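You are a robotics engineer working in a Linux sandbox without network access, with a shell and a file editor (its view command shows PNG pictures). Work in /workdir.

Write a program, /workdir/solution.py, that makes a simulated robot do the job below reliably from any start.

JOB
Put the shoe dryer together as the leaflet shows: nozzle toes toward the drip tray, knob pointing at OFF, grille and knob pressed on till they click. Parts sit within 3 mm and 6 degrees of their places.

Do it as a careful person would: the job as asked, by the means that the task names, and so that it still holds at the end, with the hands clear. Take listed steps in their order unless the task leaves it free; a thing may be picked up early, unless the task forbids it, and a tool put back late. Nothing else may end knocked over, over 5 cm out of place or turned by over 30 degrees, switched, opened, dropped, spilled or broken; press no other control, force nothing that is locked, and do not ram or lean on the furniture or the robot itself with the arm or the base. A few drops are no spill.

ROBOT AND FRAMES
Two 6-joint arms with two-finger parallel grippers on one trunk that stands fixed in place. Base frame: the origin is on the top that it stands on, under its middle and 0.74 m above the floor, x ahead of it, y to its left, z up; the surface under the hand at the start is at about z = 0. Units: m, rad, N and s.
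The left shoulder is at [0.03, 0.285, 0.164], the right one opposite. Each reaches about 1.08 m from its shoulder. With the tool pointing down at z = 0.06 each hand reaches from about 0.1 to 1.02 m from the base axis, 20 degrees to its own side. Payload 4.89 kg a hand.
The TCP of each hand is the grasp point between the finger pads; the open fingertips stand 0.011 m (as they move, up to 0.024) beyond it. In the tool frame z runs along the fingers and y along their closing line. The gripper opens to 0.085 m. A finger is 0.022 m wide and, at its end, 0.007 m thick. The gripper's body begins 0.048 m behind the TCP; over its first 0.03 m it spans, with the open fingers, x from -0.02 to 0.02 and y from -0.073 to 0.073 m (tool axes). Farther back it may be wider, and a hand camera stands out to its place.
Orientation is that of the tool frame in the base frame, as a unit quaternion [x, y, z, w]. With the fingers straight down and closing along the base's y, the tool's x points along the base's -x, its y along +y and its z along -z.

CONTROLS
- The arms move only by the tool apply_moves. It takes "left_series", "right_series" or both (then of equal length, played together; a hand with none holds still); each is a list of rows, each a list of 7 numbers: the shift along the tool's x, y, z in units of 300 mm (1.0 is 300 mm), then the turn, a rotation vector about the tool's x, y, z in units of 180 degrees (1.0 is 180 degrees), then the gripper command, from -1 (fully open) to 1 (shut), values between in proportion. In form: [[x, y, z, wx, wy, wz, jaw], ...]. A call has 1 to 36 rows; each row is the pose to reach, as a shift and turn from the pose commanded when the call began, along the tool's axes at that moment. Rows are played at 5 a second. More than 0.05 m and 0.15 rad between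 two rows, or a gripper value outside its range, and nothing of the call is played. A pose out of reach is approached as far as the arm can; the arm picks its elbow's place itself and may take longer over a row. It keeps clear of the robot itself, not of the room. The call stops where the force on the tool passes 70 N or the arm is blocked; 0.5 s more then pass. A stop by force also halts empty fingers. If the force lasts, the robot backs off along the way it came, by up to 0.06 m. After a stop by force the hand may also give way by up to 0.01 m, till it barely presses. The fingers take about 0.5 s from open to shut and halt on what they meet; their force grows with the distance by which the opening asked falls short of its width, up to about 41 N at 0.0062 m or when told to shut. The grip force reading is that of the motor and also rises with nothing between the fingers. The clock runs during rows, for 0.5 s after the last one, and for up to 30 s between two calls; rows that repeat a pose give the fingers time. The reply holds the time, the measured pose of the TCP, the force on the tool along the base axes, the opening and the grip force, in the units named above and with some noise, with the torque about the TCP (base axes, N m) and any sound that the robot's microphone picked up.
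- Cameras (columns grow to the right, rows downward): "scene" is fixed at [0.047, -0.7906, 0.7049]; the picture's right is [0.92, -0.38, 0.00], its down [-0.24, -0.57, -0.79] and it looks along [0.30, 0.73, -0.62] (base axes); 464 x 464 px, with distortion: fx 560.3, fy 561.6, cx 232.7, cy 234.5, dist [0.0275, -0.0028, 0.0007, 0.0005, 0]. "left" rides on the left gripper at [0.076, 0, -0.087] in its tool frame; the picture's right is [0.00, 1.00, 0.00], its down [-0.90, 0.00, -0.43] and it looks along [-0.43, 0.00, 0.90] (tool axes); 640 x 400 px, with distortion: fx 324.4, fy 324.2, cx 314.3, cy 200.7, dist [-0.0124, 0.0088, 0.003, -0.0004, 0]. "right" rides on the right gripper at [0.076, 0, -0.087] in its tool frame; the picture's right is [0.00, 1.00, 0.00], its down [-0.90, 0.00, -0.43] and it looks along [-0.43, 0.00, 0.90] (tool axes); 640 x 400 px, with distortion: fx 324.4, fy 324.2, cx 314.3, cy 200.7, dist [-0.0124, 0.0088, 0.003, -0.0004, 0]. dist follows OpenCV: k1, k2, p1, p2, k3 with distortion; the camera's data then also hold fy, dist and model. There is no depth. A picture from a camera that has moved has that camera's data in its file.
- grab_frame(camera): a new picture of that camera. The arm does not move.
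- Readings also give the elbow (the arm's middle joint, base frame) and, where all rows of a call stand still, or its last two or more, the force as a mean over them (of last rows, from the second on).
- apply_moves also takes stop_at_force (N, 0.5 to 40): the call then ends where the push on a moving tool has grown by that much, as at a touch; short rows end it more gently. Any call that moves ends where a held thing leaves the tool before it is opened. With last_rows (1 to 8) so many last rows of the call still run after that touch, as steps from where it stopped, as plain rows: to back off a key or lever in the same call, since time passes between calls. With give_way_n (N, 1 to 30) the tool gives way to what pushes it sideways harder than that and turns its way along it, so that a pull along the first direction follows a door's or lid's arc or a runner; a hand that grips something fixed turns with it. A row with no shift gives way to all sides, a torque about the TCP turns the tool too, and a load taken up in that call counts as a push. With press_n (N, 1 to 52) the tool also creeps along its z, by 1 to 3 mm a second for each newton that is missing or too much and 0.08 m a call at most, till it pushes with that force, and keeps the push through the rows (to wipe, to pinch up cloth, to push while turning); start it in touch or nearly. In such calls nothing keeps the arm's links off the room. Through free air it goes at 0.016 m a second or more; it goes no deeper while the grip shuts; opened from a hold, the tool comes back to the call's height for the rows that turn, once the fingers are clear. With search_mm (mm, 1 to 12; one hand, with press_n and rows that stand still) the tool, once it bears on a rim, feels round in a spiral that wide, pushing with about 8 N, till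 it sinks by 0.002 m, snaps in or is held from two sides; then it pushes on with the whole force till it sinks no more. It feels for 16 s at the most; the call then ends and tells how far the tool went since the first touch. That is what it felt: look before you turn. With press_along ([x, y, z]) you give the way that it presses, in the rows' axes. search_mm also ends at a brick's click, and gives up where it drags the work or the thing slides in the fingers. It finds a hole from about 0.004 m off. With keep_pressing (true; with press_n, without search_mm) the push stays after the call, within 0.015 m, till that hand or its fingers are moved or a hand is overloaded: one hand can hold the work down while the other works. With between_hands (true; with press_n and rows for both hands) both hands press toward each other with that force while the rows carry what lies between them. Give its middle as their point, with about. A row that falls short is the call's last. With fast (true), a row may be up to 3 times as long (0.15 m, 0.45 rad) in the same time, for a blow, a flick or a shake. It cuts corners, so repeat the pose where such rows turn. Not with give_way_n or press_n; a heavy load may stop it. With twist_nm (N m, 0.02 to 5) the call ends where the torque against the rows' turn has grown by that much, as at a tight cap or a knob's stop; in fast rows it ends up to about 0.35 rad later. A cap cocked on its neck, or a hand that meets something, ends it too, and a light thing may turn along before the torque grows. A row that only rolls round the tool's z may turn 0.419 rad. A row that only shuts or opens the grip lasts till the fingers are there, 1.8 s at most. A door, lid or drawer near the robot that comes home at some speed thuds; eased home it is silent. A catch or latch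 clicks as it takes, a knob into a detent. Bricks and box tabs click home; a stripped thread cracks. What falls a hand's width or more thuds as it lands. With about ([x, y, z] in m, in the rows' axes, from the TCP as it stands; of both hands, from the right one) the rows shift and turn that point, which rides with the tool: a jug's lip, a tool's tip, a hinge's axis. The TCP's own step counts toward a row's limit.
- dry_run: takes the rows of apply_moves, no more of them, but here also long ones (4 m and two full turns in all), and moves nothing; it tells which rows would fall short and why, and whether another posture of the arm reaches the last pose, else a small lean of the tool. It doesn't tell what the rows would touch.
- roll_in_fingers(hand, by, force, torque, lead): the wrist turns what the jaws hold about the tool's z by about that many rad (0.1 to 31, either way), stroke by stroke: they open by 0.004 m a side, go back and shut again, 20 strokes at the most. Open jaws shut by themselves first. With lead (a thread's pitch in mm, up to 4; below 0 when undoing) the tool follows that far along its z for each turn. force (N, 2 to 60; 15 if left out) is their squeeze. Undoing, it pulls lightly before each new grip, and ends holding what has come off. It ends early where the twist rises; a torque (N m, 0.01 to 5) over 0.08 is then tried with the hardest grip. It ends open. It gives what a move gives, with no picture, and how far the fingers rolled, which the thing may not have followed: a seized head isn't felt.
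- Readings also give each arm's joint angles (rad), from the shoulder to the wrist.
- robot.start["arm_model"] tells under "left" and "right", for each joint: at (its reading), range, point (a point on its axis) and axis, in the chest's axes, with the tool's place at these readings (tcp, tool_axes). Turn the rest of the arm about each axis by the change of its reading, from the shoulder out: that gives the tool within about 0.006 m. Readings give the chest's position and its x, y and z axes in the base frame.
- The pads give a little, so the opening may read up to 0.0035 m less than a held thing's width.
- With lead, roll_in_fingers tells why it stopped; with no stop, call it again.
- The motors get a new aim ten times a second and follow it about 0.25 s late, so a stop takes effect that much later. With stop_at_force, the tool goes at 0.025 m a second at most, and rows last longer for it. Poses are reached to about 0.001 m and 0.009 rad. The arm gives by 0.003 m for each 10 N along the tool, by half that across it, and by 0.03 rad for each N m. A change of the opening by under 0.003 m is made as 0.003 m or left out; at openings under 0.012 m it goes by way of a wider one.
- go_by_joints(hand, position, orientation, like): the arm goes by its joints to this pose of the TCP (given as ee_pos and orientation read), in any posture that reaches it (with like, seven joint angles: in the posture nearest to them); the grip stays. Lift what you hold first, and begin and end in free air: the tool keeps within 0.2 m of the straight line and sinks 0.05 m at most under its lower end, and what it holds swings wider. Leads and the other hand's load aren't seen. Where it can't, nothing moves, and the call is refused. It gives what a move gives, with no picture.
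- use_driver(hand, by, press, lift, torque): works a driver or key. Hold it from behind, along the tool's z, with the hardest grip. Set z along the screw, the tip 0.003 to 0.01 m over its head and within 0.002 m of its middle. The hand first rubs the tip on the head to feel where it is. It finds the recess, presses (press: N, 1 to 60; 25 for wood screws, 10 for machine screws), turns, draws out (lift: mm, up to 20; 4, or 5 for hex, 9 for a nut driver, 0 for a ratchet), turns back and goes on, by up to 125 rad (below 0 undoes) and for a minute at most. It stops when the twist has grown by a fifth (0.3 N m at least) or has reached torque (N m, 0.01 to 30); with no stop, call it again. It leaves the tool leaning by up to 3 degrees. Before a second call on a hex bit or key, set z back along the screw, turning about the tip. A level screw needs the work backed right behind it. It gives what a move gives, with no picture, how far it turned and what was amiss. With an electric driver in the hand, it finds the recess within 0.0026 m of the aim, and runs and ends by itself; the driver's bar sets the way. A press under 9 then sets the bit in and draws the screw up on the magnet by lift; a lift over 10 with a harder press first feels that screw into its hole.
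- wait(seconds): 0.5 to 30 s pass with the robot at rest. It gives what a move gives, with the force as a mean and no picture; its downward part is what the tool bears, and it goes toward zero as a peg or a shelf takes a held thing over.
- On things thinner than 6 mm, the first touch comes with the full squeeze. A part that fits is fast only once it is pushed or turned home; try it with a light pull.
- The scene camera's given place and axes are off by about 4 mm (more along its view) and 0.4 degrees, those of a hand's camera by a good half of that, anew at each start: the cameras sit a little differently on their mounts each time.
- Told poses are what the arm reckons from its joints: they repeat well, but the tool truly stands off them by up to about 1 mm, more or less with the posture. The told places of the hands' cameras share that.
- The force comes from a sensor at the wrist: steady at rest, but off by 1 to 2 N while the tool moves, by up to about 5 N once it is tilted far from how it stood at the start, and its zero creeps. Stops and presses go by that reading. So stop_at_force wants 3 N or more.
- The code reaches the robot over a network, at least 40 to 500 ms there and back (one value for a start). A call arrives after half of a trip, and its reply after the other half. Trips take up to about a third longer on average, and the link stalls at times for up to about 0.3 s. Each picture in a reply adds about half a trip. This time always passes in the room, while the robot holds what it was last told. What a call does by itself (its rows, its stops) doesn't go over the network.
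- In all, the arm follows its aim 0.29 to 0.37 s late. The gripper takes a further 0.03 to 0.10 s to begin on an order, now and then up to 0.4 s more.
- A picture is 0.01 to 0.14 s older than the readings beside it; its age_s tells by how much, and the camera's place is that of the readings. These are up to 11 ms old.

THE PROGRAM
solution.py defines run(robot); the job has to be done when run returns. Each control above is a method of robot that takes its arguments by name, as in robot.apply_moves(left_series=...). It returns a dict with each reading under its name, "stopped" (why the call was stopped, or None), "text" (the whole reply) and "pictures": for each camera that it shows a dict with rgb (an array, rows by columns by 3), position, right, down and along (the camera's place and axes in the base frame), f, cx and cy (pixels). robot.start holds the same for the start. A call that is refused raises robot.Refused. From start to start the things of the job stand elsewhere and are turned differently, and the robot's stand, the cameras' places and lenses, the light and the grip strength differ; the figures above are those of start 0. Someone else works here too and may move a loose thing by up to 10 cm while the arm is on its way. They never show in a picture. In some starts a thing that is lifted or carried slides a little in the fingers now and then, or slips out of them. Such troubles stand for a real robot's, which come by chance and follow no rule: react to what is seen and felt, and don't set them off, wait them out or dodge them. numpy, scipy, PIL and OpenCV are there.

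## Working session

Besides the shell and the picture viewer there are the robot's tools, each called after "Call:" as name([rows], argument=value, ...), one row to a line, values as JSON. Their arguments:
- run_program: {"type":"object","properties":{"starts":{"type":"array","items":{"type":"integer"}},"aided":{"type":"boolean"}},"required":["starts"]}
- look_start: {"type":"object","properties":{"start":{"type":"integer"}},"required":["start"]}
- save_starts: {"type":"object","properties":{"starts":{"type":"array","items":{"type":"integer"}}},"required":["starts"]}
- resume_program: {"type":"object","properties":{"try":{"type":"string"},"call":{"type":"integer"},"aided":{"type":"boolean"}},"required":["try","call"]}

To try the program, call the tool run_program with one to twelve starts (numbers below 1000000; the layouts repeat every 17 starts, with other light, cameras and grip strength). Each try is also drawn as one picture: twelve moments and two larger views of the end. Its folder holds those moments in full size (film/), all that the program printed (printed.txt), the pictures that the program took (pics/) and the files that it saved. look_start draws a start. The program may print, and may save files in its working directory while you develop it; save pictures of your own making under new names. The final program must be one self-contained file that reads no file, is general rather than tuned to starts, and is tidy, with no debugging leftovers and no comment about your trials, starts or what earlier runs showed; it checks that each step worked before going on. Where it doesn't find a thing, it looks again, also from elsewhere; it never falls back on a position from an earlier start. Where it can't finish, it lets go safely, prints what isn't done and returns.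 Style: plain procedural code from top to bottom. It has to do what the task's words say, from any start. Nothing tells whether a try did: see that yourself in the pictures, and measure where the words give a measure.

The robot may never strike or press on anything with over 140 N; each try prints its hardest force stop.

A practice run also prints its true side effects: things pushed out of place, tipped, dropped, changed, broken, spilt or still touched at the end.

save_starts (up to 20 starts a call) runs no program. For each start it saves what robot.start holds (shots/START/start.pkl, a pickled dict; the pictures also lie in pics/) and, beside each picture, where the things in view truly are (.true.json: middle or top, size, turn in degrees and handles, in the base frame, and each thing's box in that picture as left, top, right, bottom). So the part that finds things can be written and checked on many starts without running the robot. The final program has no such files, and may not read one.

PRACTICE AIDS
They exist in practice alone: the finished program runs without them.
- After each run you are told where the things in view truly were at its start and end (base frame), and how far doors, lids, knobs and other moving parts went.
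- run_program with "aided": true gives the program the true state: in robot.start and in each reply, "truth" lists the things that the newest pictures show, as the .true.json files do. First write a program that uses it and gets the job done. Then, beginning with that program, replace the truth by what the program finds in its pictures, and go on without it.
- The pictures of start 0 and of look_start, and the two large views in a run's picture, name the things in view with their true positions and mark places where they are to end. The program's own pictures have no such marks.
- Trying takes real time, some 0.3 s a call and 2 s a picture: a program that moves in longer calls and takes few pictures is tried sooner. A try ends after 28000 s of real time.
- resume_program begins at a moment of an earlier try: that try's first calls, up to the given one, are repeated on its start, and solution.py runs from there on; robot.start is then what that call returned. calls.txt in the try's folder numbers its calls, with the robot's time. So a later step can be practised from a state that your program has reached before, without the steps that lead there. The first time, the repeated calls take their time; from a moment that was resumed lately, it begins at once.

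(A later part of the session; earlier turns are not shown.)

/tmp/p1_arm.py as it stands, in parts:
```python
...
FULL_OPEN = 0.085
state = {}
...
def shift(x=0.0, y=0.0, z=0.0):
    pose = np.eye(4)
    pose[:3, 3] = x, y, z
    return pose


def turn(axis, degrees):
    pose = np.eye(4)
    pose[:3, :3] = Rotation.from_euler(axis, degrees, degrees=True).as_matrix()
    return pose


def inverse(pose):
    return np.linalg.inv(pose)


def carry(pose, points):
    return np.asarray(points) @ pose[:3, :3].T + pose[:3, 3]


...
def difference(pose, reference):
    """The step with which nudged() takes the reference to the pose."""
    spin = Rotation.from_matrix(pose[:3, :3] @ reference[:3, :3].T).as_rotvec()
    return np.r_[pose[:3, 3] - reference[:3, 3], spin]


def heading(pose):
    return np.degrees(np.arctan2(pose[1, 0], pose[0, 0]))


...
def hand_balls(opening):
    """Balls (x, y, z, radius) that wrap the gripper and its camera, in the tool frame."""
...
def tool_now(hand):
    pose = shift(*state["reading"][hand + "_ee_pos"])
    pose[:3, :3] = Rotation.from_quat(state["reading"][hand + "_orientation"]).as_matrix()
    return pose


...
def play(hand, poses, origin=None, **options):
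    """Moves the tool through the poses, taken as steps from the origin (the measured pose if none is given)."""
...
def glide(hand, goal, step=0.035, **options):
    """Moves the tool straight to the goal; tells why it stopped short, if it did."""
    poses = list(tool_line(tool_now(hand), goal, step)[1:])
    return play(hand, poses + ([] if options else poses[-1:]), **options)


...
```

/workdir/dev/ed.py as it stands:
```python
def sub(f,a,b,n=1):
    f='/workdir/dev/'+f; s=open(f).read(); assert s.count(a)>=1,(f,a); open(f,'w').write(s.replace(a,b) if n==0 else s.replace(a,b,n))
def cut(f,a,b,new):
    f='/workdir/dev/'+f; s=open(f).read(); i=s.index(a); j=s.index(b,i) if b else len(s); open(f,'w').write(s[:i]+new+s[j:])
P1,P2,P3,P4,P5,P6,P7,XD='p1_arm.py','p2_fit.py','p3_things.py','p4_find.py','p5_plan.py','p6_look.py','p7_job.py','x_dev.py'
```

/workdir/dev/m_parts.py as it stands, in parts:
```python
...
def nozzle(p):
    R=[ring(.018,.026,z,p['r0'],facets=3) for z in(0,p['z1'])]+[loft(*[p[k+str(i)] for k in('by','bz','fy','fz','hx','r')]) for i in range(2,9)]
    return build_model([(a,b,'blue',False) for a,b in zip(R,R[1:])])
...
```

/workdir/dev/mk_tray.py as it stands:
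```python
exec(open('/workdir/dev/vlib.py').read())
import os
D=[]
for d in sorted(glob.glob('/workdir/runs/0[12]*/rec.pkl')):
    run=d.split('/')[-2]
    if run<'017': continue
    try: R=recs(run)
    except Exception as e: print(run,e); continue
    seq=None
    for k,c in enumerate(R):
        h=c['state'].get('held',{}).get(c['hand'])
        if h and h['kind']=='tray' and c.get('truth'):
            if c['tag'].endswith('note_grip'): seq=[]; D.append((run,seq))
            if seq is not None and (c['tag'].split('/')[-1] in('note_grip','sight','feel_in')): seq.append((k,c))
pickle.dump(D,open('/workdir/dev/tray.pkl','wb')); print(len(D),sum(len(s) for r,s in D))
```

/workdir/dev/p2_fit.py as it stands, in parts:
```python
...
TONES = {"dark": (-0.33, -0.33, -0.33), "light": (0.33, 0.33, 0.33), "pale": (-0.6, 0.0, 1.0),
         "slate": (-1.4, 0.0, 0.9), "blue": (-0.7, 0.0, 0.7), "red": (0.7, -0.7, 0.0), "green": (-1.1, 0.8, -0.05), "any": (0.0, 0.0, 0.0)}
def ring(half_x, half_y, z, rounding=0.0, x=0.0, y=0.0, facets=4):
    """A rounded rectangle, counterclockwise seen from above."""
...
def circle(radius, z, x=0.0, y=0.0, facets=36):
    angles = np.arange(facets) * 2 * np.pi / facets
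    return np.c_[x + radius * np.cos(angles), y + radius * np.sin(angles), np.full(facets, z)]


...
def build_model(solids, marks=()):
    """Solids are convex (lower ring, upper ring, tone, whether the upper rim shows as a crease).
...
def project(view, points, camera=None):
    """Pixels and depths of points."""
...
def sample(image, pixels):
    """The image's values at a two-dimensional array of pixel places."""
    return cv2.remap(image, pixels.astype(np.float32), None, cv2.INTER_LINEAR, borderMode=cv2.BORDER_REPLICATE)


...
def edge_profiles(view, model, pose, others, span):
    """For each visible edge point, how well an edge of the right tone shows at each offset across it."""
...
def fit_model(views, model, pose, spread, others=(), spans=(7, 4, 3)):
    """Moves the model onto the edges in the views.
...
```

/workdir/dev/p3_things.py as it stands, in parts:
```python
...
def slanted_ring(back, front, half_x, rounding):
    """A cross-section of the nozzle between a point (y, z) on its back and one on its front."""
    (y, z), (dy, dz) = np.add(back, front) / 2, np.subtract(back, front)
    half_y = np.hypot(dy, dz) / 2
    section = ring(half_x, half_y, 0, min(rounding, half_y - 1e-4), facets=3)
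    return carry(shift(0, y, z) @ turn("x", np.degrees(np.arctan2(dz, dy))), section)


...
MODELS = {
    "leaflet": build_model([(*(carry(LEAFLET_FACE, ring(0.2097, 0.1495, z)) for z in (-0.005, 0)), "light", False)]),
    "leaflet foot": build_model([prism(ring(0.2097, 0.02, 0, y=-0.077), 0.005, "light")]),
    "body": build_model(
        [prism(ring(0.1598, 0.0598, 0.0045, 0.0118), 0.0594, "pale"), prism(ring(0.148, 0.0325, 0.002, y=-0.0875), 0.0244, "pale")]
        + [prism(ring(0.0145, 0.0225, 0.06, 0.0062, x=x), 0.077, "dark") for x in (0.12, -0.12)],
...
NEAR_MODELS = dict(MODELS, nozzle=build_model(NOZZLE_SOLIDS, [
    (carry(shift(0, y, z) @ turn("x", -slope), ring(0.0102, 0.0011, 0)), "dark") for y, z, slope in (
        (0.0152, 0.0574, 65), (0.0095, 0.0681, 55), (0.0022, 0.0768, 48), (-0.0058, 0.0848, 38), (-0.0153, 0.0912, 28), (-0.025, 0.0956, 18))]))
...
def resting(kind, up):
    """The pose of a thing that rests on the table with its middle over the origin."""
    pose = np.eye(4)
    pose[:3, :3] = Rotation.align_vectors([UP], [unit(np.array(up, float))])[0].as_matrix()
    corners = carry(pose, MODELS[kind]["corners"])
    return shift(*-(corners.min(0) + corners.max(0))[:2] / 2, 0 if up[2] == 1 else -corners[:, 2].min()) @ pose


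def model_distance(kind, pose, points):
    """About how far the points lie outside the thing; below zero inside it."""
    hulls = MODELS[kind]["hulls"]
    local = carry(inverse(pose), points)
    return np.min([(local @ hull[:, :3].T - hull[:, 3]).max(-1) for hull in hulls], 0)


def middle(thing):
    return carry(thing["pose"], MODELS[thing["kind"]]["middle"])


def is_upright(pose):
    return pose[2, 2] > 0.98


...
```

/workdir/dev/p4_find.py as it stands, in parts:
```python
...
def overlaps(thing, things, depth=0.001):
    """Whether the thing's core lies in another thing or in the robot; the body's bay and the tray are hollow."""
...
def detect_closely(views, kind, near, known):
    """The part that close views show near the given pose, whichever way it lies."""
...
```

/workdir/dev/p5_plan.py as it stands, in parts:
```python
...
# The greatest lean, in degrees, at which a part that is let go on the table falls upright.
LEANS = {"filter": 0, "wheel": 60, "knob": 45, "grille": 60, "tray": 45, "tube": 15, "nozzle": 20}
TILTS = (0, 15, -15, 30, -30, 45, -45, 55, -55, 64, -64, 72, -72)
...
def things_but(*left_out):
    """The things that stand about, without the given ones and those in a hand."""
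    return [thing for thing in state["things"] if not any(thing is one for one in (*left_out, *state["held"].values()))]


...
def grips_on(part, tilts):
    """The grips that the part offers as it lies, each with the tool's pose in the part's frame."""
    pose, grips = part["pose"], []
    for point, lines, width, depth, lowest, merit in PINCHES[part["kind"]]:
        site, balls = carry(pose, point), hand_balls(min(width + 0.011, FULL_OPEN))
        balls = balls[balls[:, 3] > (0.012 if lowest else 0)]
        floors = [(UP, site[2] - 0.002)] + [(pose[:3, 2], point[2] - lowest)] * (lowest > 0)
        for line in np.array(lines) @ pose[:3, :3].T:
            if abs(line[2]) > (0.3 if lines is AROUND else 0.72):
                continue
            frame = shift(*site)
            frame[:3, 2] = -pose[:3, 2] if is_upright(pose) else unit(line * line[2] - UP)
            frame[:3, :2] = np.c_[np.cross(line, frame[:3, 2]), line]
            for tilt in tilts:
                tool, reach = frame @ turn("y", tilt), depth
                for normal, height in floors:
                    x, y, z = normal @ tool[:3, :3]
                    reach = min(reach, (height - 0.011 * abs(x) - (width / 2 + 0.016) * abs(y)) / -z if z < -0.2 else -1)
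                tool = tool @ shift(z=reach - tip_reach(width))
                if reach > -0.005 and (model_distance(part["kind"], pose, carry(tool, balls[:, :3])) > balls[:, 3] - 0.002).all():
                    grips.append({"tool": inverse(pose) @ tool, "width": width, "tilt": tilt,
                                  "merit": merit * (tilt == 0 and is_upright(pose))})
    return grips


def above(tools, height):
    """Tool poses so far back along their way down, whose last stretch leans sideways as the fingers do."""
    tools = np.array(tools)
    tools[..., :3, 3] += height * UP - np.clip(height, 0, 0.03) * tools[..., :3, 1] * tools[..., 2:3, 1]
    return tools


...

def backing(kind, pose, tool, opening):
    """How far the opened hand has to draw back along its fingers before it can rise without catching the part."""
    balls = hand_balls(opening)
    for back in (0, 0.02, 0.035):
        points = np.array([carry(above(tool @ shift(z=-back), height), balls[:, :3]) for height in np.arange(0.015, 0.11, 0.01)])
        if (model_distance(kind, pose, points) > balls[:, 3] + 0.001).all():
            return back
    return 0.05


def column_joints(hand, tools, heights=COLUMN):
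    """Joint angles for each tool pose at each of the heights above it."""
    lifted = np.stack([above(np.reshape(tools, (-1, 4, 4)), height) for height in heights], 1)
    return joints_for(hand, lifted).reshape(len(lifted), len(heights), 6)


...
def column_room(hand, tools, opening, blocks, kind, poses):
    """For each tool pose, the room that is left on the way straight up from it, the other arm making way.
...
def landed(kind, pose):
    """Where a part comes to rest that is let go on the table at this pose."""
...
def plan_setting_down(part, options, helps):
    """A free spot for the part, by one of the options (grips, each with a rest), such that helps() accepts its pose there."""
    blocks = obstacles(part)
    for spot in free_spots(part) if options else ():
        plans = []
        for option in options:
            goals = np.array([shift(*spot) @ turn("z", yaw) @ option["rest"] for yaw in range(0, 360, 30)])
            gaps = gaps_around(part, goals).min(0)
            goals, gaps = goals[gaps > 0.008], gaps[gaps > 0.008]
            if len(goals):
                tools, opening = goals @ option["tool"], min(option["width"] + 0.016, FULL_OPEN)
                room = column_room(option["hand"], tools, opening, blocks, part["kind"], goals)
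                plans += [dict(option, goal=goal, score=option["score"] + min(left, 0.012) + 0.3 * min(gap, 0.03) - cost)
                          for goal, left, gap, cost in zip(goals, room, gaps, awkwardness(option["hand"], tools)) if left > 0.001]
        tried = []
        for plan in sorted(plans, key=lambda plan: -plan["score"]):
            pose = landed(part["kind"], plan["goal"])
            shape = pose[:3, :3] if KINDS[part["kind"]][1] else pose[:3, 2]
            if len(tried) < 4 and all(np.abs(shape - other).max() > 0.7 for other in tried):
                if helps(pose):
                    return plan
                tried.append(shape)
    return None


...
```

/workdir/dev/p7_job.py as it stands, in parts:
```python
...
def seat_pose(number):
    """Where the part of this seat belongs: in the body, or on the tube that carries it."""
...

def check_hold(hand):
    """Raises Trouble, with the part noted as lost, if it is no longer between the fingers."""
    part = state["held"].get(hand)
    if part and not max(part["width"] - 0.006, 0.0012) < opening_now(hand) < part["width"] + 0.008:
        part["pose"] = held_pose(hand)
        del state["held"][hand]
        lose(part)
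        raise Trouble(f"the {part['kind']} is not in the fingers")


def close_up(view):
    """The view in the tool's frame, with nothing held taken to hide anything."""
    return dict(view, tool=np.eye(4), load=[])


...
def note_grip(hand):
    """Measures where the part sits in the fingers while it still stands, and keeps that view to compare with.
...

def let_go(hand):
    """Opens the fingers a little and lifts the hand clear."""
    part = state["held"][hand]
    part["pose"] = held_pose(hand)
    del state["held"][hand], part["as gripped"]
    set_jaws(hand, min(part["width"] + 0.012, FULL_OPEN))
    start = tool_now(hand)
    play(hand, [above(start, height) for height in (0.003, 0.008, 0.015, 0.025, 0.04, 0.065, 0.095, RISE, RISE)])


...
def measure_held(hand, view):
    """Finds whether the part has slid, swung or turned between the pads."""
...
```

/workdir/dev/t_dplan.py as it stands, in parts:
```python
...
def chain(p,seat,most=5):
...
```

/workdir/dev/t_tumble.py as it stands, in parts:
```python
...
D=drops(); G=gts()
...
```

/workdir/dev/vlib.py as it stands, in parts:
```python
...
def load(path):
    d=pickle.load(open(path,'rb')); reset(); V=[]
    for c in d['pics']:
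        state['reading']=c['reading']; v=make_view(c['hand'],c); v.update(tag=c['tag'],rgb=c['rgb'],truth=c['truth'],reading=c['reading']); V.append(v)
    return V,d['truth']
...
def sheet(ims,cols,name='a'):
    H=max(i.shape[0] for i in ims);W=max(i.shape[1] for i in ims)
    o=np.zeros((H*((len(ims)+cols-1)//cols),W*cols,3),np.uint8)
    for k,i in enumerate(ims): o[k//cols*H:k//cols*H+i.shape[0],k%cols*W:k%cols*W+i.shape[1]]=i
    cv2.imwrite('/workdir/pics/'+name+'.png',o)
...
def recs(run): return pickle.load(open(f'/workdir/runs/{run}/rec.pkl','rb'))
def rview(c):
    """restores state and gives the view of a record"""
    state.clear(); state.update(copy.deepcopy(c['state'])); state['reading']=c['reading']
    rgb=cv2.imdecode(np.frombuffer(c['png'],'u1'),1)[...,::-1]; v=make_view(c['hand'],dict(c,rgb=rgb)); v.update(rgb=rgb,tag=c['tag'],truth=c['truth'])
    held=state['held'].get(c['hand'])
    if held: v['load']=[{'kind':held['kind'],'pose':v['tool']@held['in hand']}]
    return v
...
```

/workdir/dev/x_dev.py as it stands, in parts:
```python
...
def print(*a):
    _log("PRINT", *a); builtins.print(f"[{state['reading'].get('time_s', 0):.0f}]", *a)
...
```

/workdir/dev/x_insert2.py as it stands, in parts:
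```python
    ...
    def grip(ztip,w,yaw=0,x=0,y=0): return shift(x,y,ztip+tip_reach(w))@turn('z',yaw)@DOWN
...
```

```bash
cd /workdir; export OMP_NUM_THREADS=1 OPENBLAS_NUM_THREADS=1; cat > dev/e.py <<'EOF'
exec(open('/workdir/dev/ed.py').read())
cut(P5,'def backing(','def column_joints(','''def rises_freely(kind, pose, tool, width):
    """Whether the hand, opened a little wider than this, can rise from the tool pose without catching the part."""
    balls = hand_balls(min(width + 0.012, FULL_OPEN))
    points = np.array([carry(above(tool, height), balls[:, :3]) for height in np.arange(0.015, 0.11, 0.012)])
    return (model_distance(kind, pose, points) > balls[:, 3] + 0.001).all()


def backing(kind, goal, grip):
    """How far the hand has to draw back along its fingers, after setting a part down, before it can rise."""
    pose, tool = landed(kind, goal), goal @ grip["tool"]
    return next((back for back in (0, 0.02, 0.035) if rises_freely(kind, pose, tool @ shift(z=-back), grip["width"])), 0.05)


''')
sub(P5,'''                if reach > -0.005 and (model_distance(part["kind"], pose, carry(tool, balls[:, :3])) > balls[:, 3] - 0.002).all():
''','''                if (reach > -0.005 and (model_distance(part["kind"], pose, carry(tool, balls[:, :3])) > balls[:, 3] - 0.002).all()
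                        and (tilt == 0 or rises_freely(part["kind"], pose, tool, width))):
''')
sub(P5,'''                room = column_room(option["hand"], tools, opening, blocks, part["kind"], goals)
''','''                room = np.min([column_room(option["hand"], tools @ shift(z=-back), opening, blocks, part["kind"], goals)
                               for back in {0, backing(part["kind"], option["rest"], option)}], 0)
''')
sub(P7,'''def let_go(hand):
    """Opens the fingers a little and lifts the hand clear."""''','''def let_go(hand, back=0.0):
    """Opens the fingers a little, draws them so far back and lifts the hand clear."""''')
sub(P7,'''FULL_OPEN))
    start = tool_now(hand)
    play(hand, [above(start, height) for''','''FULL_OPEN))
    if back:
        glide(hand, tool_now(hand) @ shift(z=-back), 0.004)
    start = tool_now(hand)
    play(hand, [above(start, height) for''')
sub(P7,'''    check_hold(hand)
    let_go(hand)
    part["pose"] = shift(*(part["pose"] - goal)''','''    check_hold(hand)
    let_go(hand, backing(part["kind"], goal, {"tool": inverse(part["in hand"]), "width": part["width"]}))
    part["pose"] = shift(*(part["pose"] - goal)''')
EOF
python dev/e.py; cat > dev/t2.py <<'EOF'
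exec(open('/workdir/dev/t_dplan.py').read().split("if __name__=='__main__':\n  for")[0])
R=recs('026_start86')
ks=[k for k,c in enumerate(R) if c['call']==512]; print(ks)
V=[rview(c) for c in R[ks[0]-1:ks[0]+1]]
P=shift(.1803,-.3110,.0546)@turn('z',105.7)@resting('nozzle',(0,-.695,-.72))@np.eye(4); P[:3,3]=[.1803,-.311,.0546]
f=detect_closely(V,'nozzle',P,things_but()); print(f['worth'],middle(f),overlaps(f,things_but(),.004))
state['things'].append(f); t0=time.time()
print(chain(f,seat_pose(10)),time.time()-t0)
EOF
python dev/t2.py; (python dev/t_dplan.py 0 > /tmp/d0.txt & python dev/t_dplan.py 1 > /tmp/d1.txt; wait); cat /tmp/d0.txt /tmp/d1.txt | sort -n | grep -c FIT;  cat /tmp/d0.txt /tmp/d1.txt | sort -n | grep -v "FIT" ; cat /tmp/d0.txt /tmp/d1.txt | sort -n | grep nozzle
```

```text
[124]
0.9427966101694916 [ 0.13732826 -0.32308188  0.02992494] False
['[l w36 o60 t64 side0 ->136]', '[r w52 o76 t-45 side44 ->88]', '[r w52 o76 t-15 side0 ->15]', 'FIT'] 4.337313652038574
104
36 tray 180 [l w45 o69 t30 side-0 ->180] [l w45 o69 t15 side0 ->180] [l w45 o69 t15 side0 ->180] [l w45 o69 t15 side0 ->180] [l w45 o69 t15 side0 ->180] LOOP 32s
5 nozzle 88 [r w52 o76 t0 side0 ->20] FIT 0s
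6 nozzle 114 [drag l [-4. -4.] t20] [r w36 o60 t0 side-1 ->136] [r w39 o63 t64 side0 ->15] FIT 6s
10 nozzle 136 [r w36 o60 t-15 side0 ->136] [l w36 o60 t-55 side-0 ->20] FIT 3s
11 nozzle 0 FIT 0s
20 nozzle 114 [drag l [ -6. -10.] t0] [r w36 o60 t-45 side-0 ->15] FIT 2s
21 nozzle 104 [r w52 o76 t15 side40 ->88] [l w52 o76 t-30 side-0 ->8] FIT 2s
30 nozzle 136 [r w52 o76 t-45 side44 ->88] [r w52 o76 t-15 side0 ->15] FIT 2s
31 nozzle 114 [l w39 o63 t45 side1 ->15] FIT 0s
41 nozzle 114 [r w36 o60 t-30 side0 ->20] FIT 0s
42 nozzle 136 [r w52 o76 t-30 side-44 ->88] [r w52 o76 t-15 side0 ->15] FIT 1s
43 nozzle 123 [l w52 o76 t0 side30 ->88] [l w52 o76 t0 side0 ->20] FIT 2s
48 nozzle 114 [r w39 o63 t55 side0 ->8] FIT 1s
49 nozzle 88 [l w52 o76 t-30 side0 ->8] FIT 1s
50 nozzle 136 [tube l w36 o60 t15 side-0 ->0] [l w36 o60 t0 side-2 ->136] [l w36 o60 t-55 side0 ->20] FIT 5s
61 nozzle 0 [drag r [-8. -5.] t40] FIT 1s
65 nozzle 136 [l w52 o76 t45 side44 ->88] [r w52 o76 t0 side-0 ->20] FIT 1s
66 nozzle 88 [drag r [3. 1.] t20] [r w52 o76 t-15 side2 ->88] [l w52 o76 t-30 side-0 ->8] FIT 4s
72 nozzle 73 [r w39 o63 t-30 side6 ->8] FIT 1s
73 nozzle 73 [l w41 o65 t30 side-6 ->8] FIT 1s
74 nozzle 88 [r w52 o76 t-30 side1 ->8] FIT 1s
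79 nozzle 0 [nozzle r w41 o65 t15 side-0 ->0] [drag l [-2. -2.] t0] FIT 3s
80 nozzle 88 [drag r [1. 3.] t0] [r w52 o76 t30 side-1 ->15] FIT 2s
91 nozzle 88 [drag l [6. 0.] t20] [r w52 o76 t-30 side-3 ->8] FIT 1s
92 nozzle 0 FIT 0s
95 knob 0 [nozzle r w41 o65 t15 side-0 ->0] FIT 2s
103 nozzle 119 [l w52 o76 t0 side-45 ->88] [l w52 o76 t30 side-0 ->15] FIT 3s
104 nozzle 68 [r w39 o63 t0 side-3 ->15] FIT 1s
```

```bash
cd /workdir; export OMP_NUM_THREADS=1 OPENBLAS_NUM_THREADS=1; cat /tmp/d0.txt /tmp/d1.txt | sort -n | grep "tray\|knob 1[0-9][0-9]"; cat > dev/t2.py <<'EOF'
exec(open('/workdir/dev/t_dplan.py').read().split("if __name__=='__main__':\n  for")[0])
LEANS['tray']=60
d=D[36]; 
for up in [(0,0,-1),(0,1,0)]:
  for yaw in (0,70):
    rview(d['far'][0]); state['unknown']=[]
    p={'kind':'tray','pose':shift(*G[36][:2,3])@turn('z',yaw+heading(G[36]))@resting('tray',up)}; state['things'].append(p); t0=time.time()
    print(up,np.round(p['pose'][:3,3],2),chain(p,seat_pose(4)),time.time()-t0)
EOF
python dev/t2.py
```

```text
12 knob 180 [r w31 o55 t-45 side-0 ->90] [r w31 o55 t-15 side0 ->30] FIT 4s
14 tray 0 FIT 0s
15 tray 17 [r w3 o27 t0 side1 ->0] FIT 1s
25 tray 0 FIT 0s
26 tray 0 [r w3 o27 t15 side-4 ->0] FIT 1s
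34 knob 180 [r w31 o55 t-45 side0 ->90] [l w31 o55 t15 side-0 ->45] FIT 3s
36 tray 180 [l w45 o69 t30 side-0 ->180] [l w45 o69 t15 side0 ->180] [l w45 o69 t15 side0 ->180] [l w45 o69 t15 side0 ->180] [l w45 o69 t15 side0 ->180] LOOP 32s
84 knob 180 [l w31 o55 t-45 side-0 ->90] [l w31 o55 t15 side-0 ->45] FIT 3s
86 tray 0 FIT 0s
87 tray 3 FIT 0s
96 tray 0 FIT 0s
97 tray 0 FIT 0s
98 tray 0 FIT 0s
(0, 0, -1) [0.21 0.21 0.02] ['[l w45 o69 t55 side0 ->60]', 'FIT'] 0.5164971351623535
(0, 0, -1) [0.21 0.21 0.02] ['[l w45 o69 t45 side0 ->60]', 'FIT'] 0.37199950218200684
(0, 1, 0) [0.21 0.2  0.02] ['[l w21 o45 t-15 side-0 ->90]', '[l w21 o45 t-15 side-0 ->90]', '[l w21 o45 t-15 side-0 ->90]', '[l w21 o45 t-15 side-0 ->90]', '[l w21 o45 t-15 side-0 ->90]', 'LOOP'] 36.68885684013367
(0, 1, 0) [0.22 0.21 0.02] ['[l w21 o45 t30 side-0 ->90]', '[l w21 o45 t-15 side0 ->90]', '[l w21 o45 t-15 side0 ->90]', '[l w21 o45 t-15 side0 ->90]', '[l w21 o45 t-15 side0 ->90]', 'LOOP'] 39.22600030899048
```

```bash
cd /workdir; export OMP_NUM_THREADS=1 OPENBLAS_NUM_THREADS=1; sed -i 's/"grille": 60, "tray": 45/"grille": 60, "tray": 60/' dev/p5_plan.py; sed "s/=='tray'/=='nozzle'/; s/tray.pkl/nozzle.pkl/" dev/mk_tray.py > dev/mk_nozzle.py; python dev/mk_nozzle.py; cat > dev/t_nozzle.py <<'EOF'
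exec(open('/workdir/dev/vlib.py').read())
KD=sys.argv[2] if len(sys.argv)>2 else 'nozzle'
D=pickle.load(open(f'/workdir/dev/{KD}.pkl','rb'))
E=[]
for run,seq in D:
    out=[]
    for n,(k,c) in enumerate(seq):
        v=rview(c); h=v['hand']; take_view=lambda hand: v; note=''
        if n==0:
            part=state['held'][h]; b=part['in hand']
            if not is_upright(part['pose']) or len(seq)<2: break
            note_grip(h)
        else:
            state['held'][h]=part
            try: measure_held(h,v)
            except Trouble as e: note='TROUBLE '+str(e)[11:22]
        P=v['tool']@part['in hand']; C=carry(P,MODELS[KD]['corners']); mid=(C.min(0)+C.max(0))/2
        t=[t for t in c['truth'] if KD in t['name']]
        if not t: continue
        t=min(t,key=lambda t:np.linalg.norm(t['centre']-mid))
        if np.linalg.norm(t['centre']-mid)>.03: continue
        e=(carry(P,MODELS[KD]['middle'])-t['centre'])*1000; e[:2]=P[:2,:2].T@e[:2]
        lo=(C[:,2].min()-t['foot_top_z'][0])*1000; hi=(C[:,2].max()-t['foot_top_z'][1])*1000; tilt=np.degrees(np.arccos(min(P[2,2],1)))
        E.append([e[0],e[1],e[2],lo,hi,tilt-t['tilt'],n==0])
        d=difference(part['in hand'],part['as gripped'][0])
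        if note or max(abs(lo),abs(hi))>2 or t['tilt']>1 or np.abs(d).max()>0: out.append(f"{k}: y{e[1]:.1f} lo{lo:.1f} hi{hi:.1f} t{tilt:.1f}/{t['tilt']} slide{d[2]*1000:.1f} {note} |")
    if out: print(run,len(seq),' '.join(out[:9]))
E=np.array(E)
for g in (1,0):
    F=E[(E[:,6]==g)][:,:6]; print('grip' if g else 'held',len(F),'mean',F.mean(0).round(2),'sd',F.std(0).round(2),'max',np.abs(F).max(0).round(1))
EOF
python dev/t_nozzle.py 1
```

```text
145 347
018_start34 3 79: y-0.2 lo1.8 hi-1.5 t1.4/2 slide-3.3  | 80: y0.3 lo1.4 hi-1.9 t1.4/2 slide-3.3  |
018_start36 3 74: y0.1 lo-0.2 hi-2.8 t1.1/2 slide-1.3  |
018_start36 3 78: y0.3 lo0.9 hi-3.6 t2.7/3 slide-5.8  | 79: y0.3 lo0.9 hi-3.7 t2.7/3 slide-5.8  |
018_start37 3 87: y2.8 lo-4.6 hi-9.9 t1.7/4 slide-1.7  | 88: y2.5 lo-4.9 hi-10.1 t1.3/3 slide-1.7  |
018_start37 5 99: y1.0 lo-2.5 hi-6.9 t1.9/2 slide-1.7  | 100: y1.4 lo-3.9 hi-3.9 t0.7/0 slide-1.7  | 101: y0.9 lo-4.6 hi-4.0 t1.2/1 slide-1.7  | 102: y0.8 lo-4.6 hi-4.1 t1.2/1 slide-1.7  |
018_start45 3 79: y0.2 lo-0.6 hi-1.4 t1.8/2 slide-3.9  | 80: y0.2 lo-1.0 hi-1.5 t1.1/1 slide-3.9  |
019_start49 3 85: y-0.4 lo-0.6 hi-3.3 t2.7/3 slide-10.6  | 86: y0.1 lo-1.2 hi-1.9 t0.2/1 slide-10.6  |
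019_start53 3 85: y0.6 lo-0.0 hi-0.5 t1.2/1 slide-9.1  | 86: y1.0 lo0.5 hi-0.3 t0.4/0 slide-9.1  |
021_start55 3 93: y-0.1 lo0.3 hi-1.0 t1.4/2 slide-6.0  | 94: y0.1 lo-0.2 hi-1.0 t0.2/0 slide-6.0  |
021_start68 3 97: y-0.1 lo-0.2 hi-0.6 t2.1/2 slide-2.9  | 98: y0.2 lo0.4 hi-0.6 t0.4/0 slide-2.9  |
024_start55 3 92: y-0.0 lo0.9 hi-3.5 t2.3/2 slide-3.9  | 93: y0.2 lo-1.1 hi-1.0 t0.2/0 slide-3.9  |
024_start68 3 79: y-0.3 lo1.0 hi-0.9 t2.5/3 slide0.4  | 80: y-0.6 lo0.1 hi-0.9 t0.3/0 slide0.4  |
024_start68 2 84: y5.1 lo-4.9 hi-5.8 t4.4/4 slide-2.1 TROUBLE has swung i |
024_start71 3 89: y0.3 lo-0.5 hi-1.1 t0.2/0 slide-5.7  | 90: y-0.1 lo-0.6 hi-1.3 t0.2/0 slide-5.7  |
024_start75 3 86: y0.9 lo-0.1 hi-1.2 t0.7/1 slide-5.4  | 87: y0.6 lo-0.4 hi-1.4 t0.6/0 slide-5.4  |
024_start75 3 91: y0.5 lo0.1 hi-0.5 t1.9/2 slide-4.4  | 92: y0.8 lo0.5 hi-0.4 t0.2/0 slide-4.4  |
026_start78 2 75: y-0.5 lo-0.1 hi-1.3 t4.1/4 slide1.2 TROUBLE has swung i |
026_start80 3 98: y1.5 lo0.6 hi-3.9 t2.7/3 slide-5.8  | 99: y5.6 lo-8.2 hi-4.6 t5.8/2 slide-3.4  |
026_start82 3 81: y0.8 lo0.4 hi-1.7 t1.6/2 slide-3.2  | 82: y0.2 lo0.2 hi-0.7 t0.2/0 slide-3.2  |
026_start84 3 93: y0.1 lo-0.1 hi-0.9 t2.6/2 slide-3.1  |
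026_start85 3 79: y-0.1 lo-1.0 hi-6.1 t1.5/5 slide-5.0  | 80: y0.1 lo-0.6 hi-5.5 t0.3/3 slide-5.0  |
grip 101 mean [-0.06  0.12  0.05 -0.05 -0.89  0.09] sd [0.44 0.64 0.01 0.04 0.05 0.11] max [1.3 2.1 0.1 0.2 1.  0.9]
held 202 mean [-0.05  0.2  -0.6  -0.18 -1.18  0.12] sd [0.43 0.83 1.11 1.07 1.36 0.56] max [ 1.4  5.6  7.2  8.2 10.1  3.8]
```

```bash
cd /workdir; export OMP_NUM_THREADS=1 OPENBLAS_NUM_THREADS=1; cat > dev/t2.py <<'EOF'
exec(open('/workdir/dev/vlib.py').read())
D=pickle.load(open(f'/workdir/dev/nozzle.pkl','rb')); ims=[]
for run,seq in D:
    if (run,seq[0][0]) in (('026_start80',97),('018_start37',86),('026_start85',78)):
        for n,(k,c) in enumerate(seq[:3]):
            v=rview(c); h=v['hand']; take_view=lambda hand: v
            if n==0: part=state['held'][h]; note_grip(h)
            else:
                state['held'][h]=part
                try: measure_held(h,v)
                except Trouble: pass
            im=(255*(v['rgb'][...,::-1]/255.)**.75).astype('u1').copy(); K=1.7; im=cv2.resize(im,None,fx=K,fy=K,interpolation=cv2.INTER_CUBIC)
            f=edge_profiles(close_up(v),NEAR_MODELS['nozzle'],part['in hand'],(),3)
            good=((np.abs(f['offsets'])<1.3)&(f['merit']>.25)).any(1)
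            for p,g in zip(f['pixels'],good): cv2.circle(im,tuple(map(int,np.round(((p+.5)*K-.5)*16))),14,(0,255,0) if g else (0,0,255),-1,cv2.LINE_AA,4)
            ims.append(im[int(90*K):int(400*K),int(170*K):int(460*K)])
sheet(ims,3)
EOF
python dev/t2.py
```

```text
(no output)
```

View /workdir/pics/a.png

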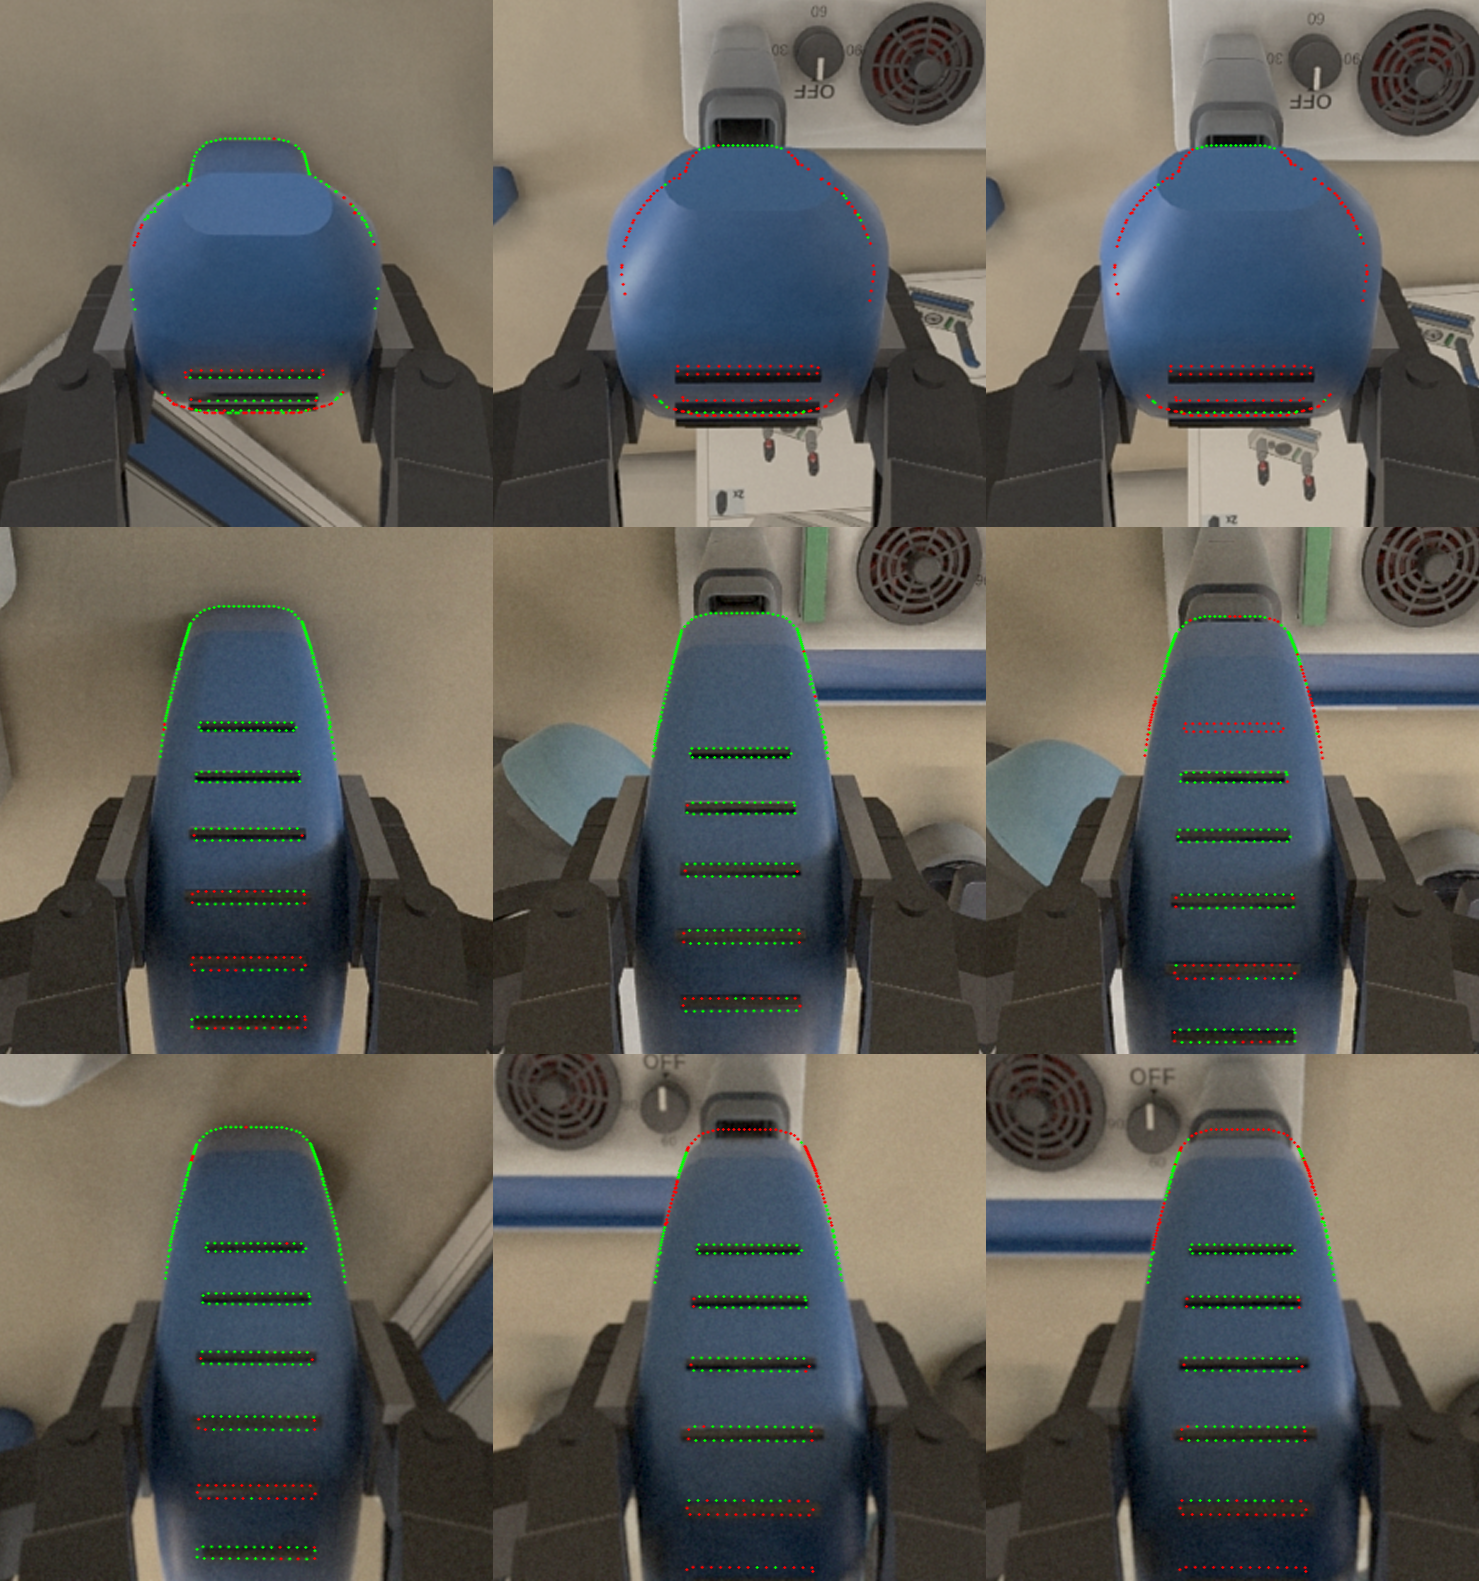

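```bash
cd /workdir; export OMP_NUM_THREADS=1 OPENBLAS_NUM_THREADS=1; cat > dev/t2.py <<'EOF'
exec(open('/workdir/dev/vlib.py').read())
D=pickle.load(open(f'/workdir/dev/nozzle.pkl','rb')); ims=[]; hs=[]; wide=[]
for run,seq in D:
    k,c=seq[0]; v=rview(c); h=v['hand']; take_view=lambda hand: v; part=state['held'][h]
    if not is_upright(part['pose']) or len(seq)<2: continue
    note_grip(h); P=part['in hand']; toe=P[0,1]<0
    if not toe:
        z=np.arange(0,.016,.0001); pts=np.array([[(x,.026,q) for q in z] for x in np.linspace(-.006,.006,9)])
        col=sample(v['image'],project(close_up(v),carry(P,pts))[0]).mean(0); b=col[:,2]-col[:,0]; g=np.gradient(cv2.GaussianBlur(b[None],(0,0),3)[0]); hs.append(z[30+np.argmax(g[30:])])
    wide.append(toe)
    if (run,seq[0][0]) in (('026_start80',97),('018_start37',86),('026_start85',78),('018_start37',98)):
        for k,c in (seq[0],seq[2]):
            v=rview(c); I=v['image']
            for b in (cv2.GaussianBlur(I[...,2]-I[...,0],(0,0),.7)*2+90, 90+120*cv2.GaussianBlur(np.log(I[...,2]+8)-np.log(I[...,0]+8),(0,0),.7)):
                ims.append(cv2.cvtColor(np.clip(b,0,255).astype('u1')[90:400,170:460],cv2.COLOR_GRAY2BGR))
print(np.round(np.percentile(hs,[5,25,50,75,95])*1000,1),np.mean(wide))
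sheet(ims,4)
EOF
python dev/t2.py
```

```text
[3.  3.  3.  3.  3.6] 0.19801980198019803
```

View /workdir/pics/a.png

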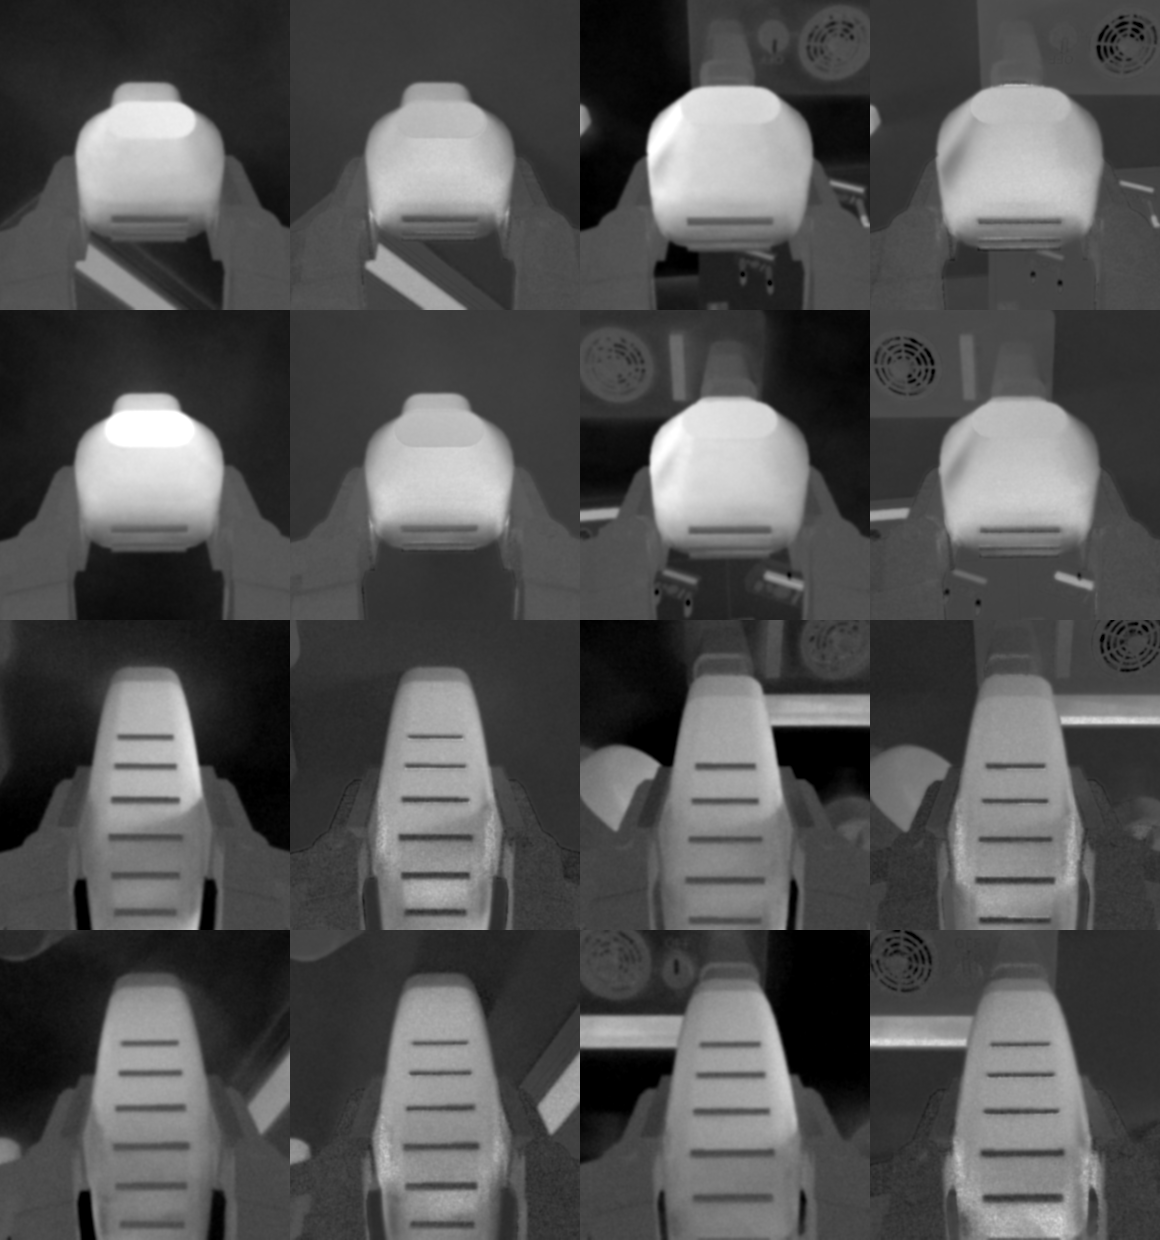

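```bash
cd /workdir; export OMP_NUM_THREADS=1 OPENBLAS_NUM_THREADS=1; cat > dev/t3.py <<'EOF'
exec(open('/workdir/dev/vlib.py').read())
import os
TONES['unblue']=(.7,0,-.7)
VENTS=[(0.0152, 0.0574, 65), (0.0095, 0.0681, 55), (0.0022, 0.0768, 48), (-0.0058, 0.0848, 38), (-0.0153, 0.0912, 28), (-0.025, 0.0956, 18)]
RINGS=[(20.75, 44.35, -25.1, 41.8, 19.6, 11.4), (12.0, 65.0, -28.85, 55.6, 20.2, 13.3),(-2.1, 82.1, -32.5, 67.3, 20.8, 12.1), (-17.6, 93.1, -40.2, 74.9, 19.4, 10.9),(-33.25, 97.9, -46.55, 79.7, 18.2, 9.0), (-42.9, 98.1, -51.1, 84.2, 14.5, 7.2),(-50.0, 96.5, -54.2, 87.25, 9.75, 4.6)]
par={}
for i,r in enumerate(RINGS):
    for j,x in enumerate(r): par[f'r{i}{j}']=x
for i,(y,z,s) in enumerate(VENTS): par[f'vy{i}']=y*1000; par[f'vz{i}']=z*1000
par['vx']=10.2; par['vw']=1.1
def make(p,tone='unblue'):
    R=[ring(0.018, 0.026, z, 0.0097, facets=3) for z in (0, 0.024)]+[slanted_ring((p[f'r{i}0'],p[f'r{i}1']),(p[f'r{i}2'],p[f'r{i}3']),p[f'r{i}4'],p[f'r{i}5']) for i in range(7)]
    return build_model([(a,b,'blue',False) for a,b in zip(R,R[1:])],[(carry(shift(0,p[f'vy{i}'],p[f'vz{i}'])@turn('x',-VENTS[i][2]),ring(p['vx'],p['vw'],0)),tone) for i in range(6)])
def blue_view(view):
    I=np.log(view['image']+8); b=cv2.GaussianBlur(I[...,2]-I[...,0],(0,0),.7)
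    return dict(view,image=np.clip(100+80*b[...,None]*np.float32([-.5,0,.5]),0,None))
if __name__=='__main__':
    D=pickle.load(open(f'/workdir/dev/nozzle.pkl','rb')); M=make({k:v/1000 for k,v in par.items()}); out=[]; ims=[]
    for run,seq in D:
        k,c=seq[0]; v=rview(c); h=v['hand']; take_view=lambda hand: v; part=state['held'][h]
        if not is_upright(part['pose']) or len(seq)<2: continue
        note_grip(h); P=part['in hand']; toe=P[0,1]<0
        bv=blue_view(close_up(v)); f=fit_model([bv],M,P,(0.003, 0.0003, 0.006, 1e-6, 0.08, 0.003),(),(16,8,4,3))
        d=difference(f['pose'],P); out.append([toe,f['support'],*d[:3]*1000,*np.degrees(d[3:])])
        if (toe and len(ims)<4) or (len(ims)>=4 and len(ims)<6 and not toe):
            K=2; im=cv2.resize(np.clip((bv['image'][...,2]-100)*4+80,0,255).astype('u1'),None,fx=K,fy=K,interpolation=cv2.INTER_CUBIC); im=cv2.cvtColor(im,cv2.COLOR_GRAY2BGR); g=f['each'][0]
            for p,o in zip(g['pixels'],g['good']): cv2.circle(im,tuple(map(int,np.round(((p+.5)*K-.5)*16))),14,(0,255,0) if o else (0,0,255),-1,cv2.LINE_AA,4)
            ims.append(im[int(120*K):int(400*K),int(210*K):int(420*K)])
    O=np.array(out)
    for t in (0,1): F=O[O[:,0]==t][:,1:]; print(t,len(F),F.mean(0).round(2),F.std(0).round(2))
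    sheet(ims,3)
EOF
python dev/t3.py
```

```text
0 81 [ 0.74  0.1   0.   -0.65 -0.   -0.72 -0.  ] [0.04 0.45 0.27 0.62 0.   0.38 0.04]
1 20 [ 0.44 -0.41 -0.03  0.38 -0.   -0.33 -0.  ] [0.04 0.56 0.32 1.78 0.   0.48 0.07]
```

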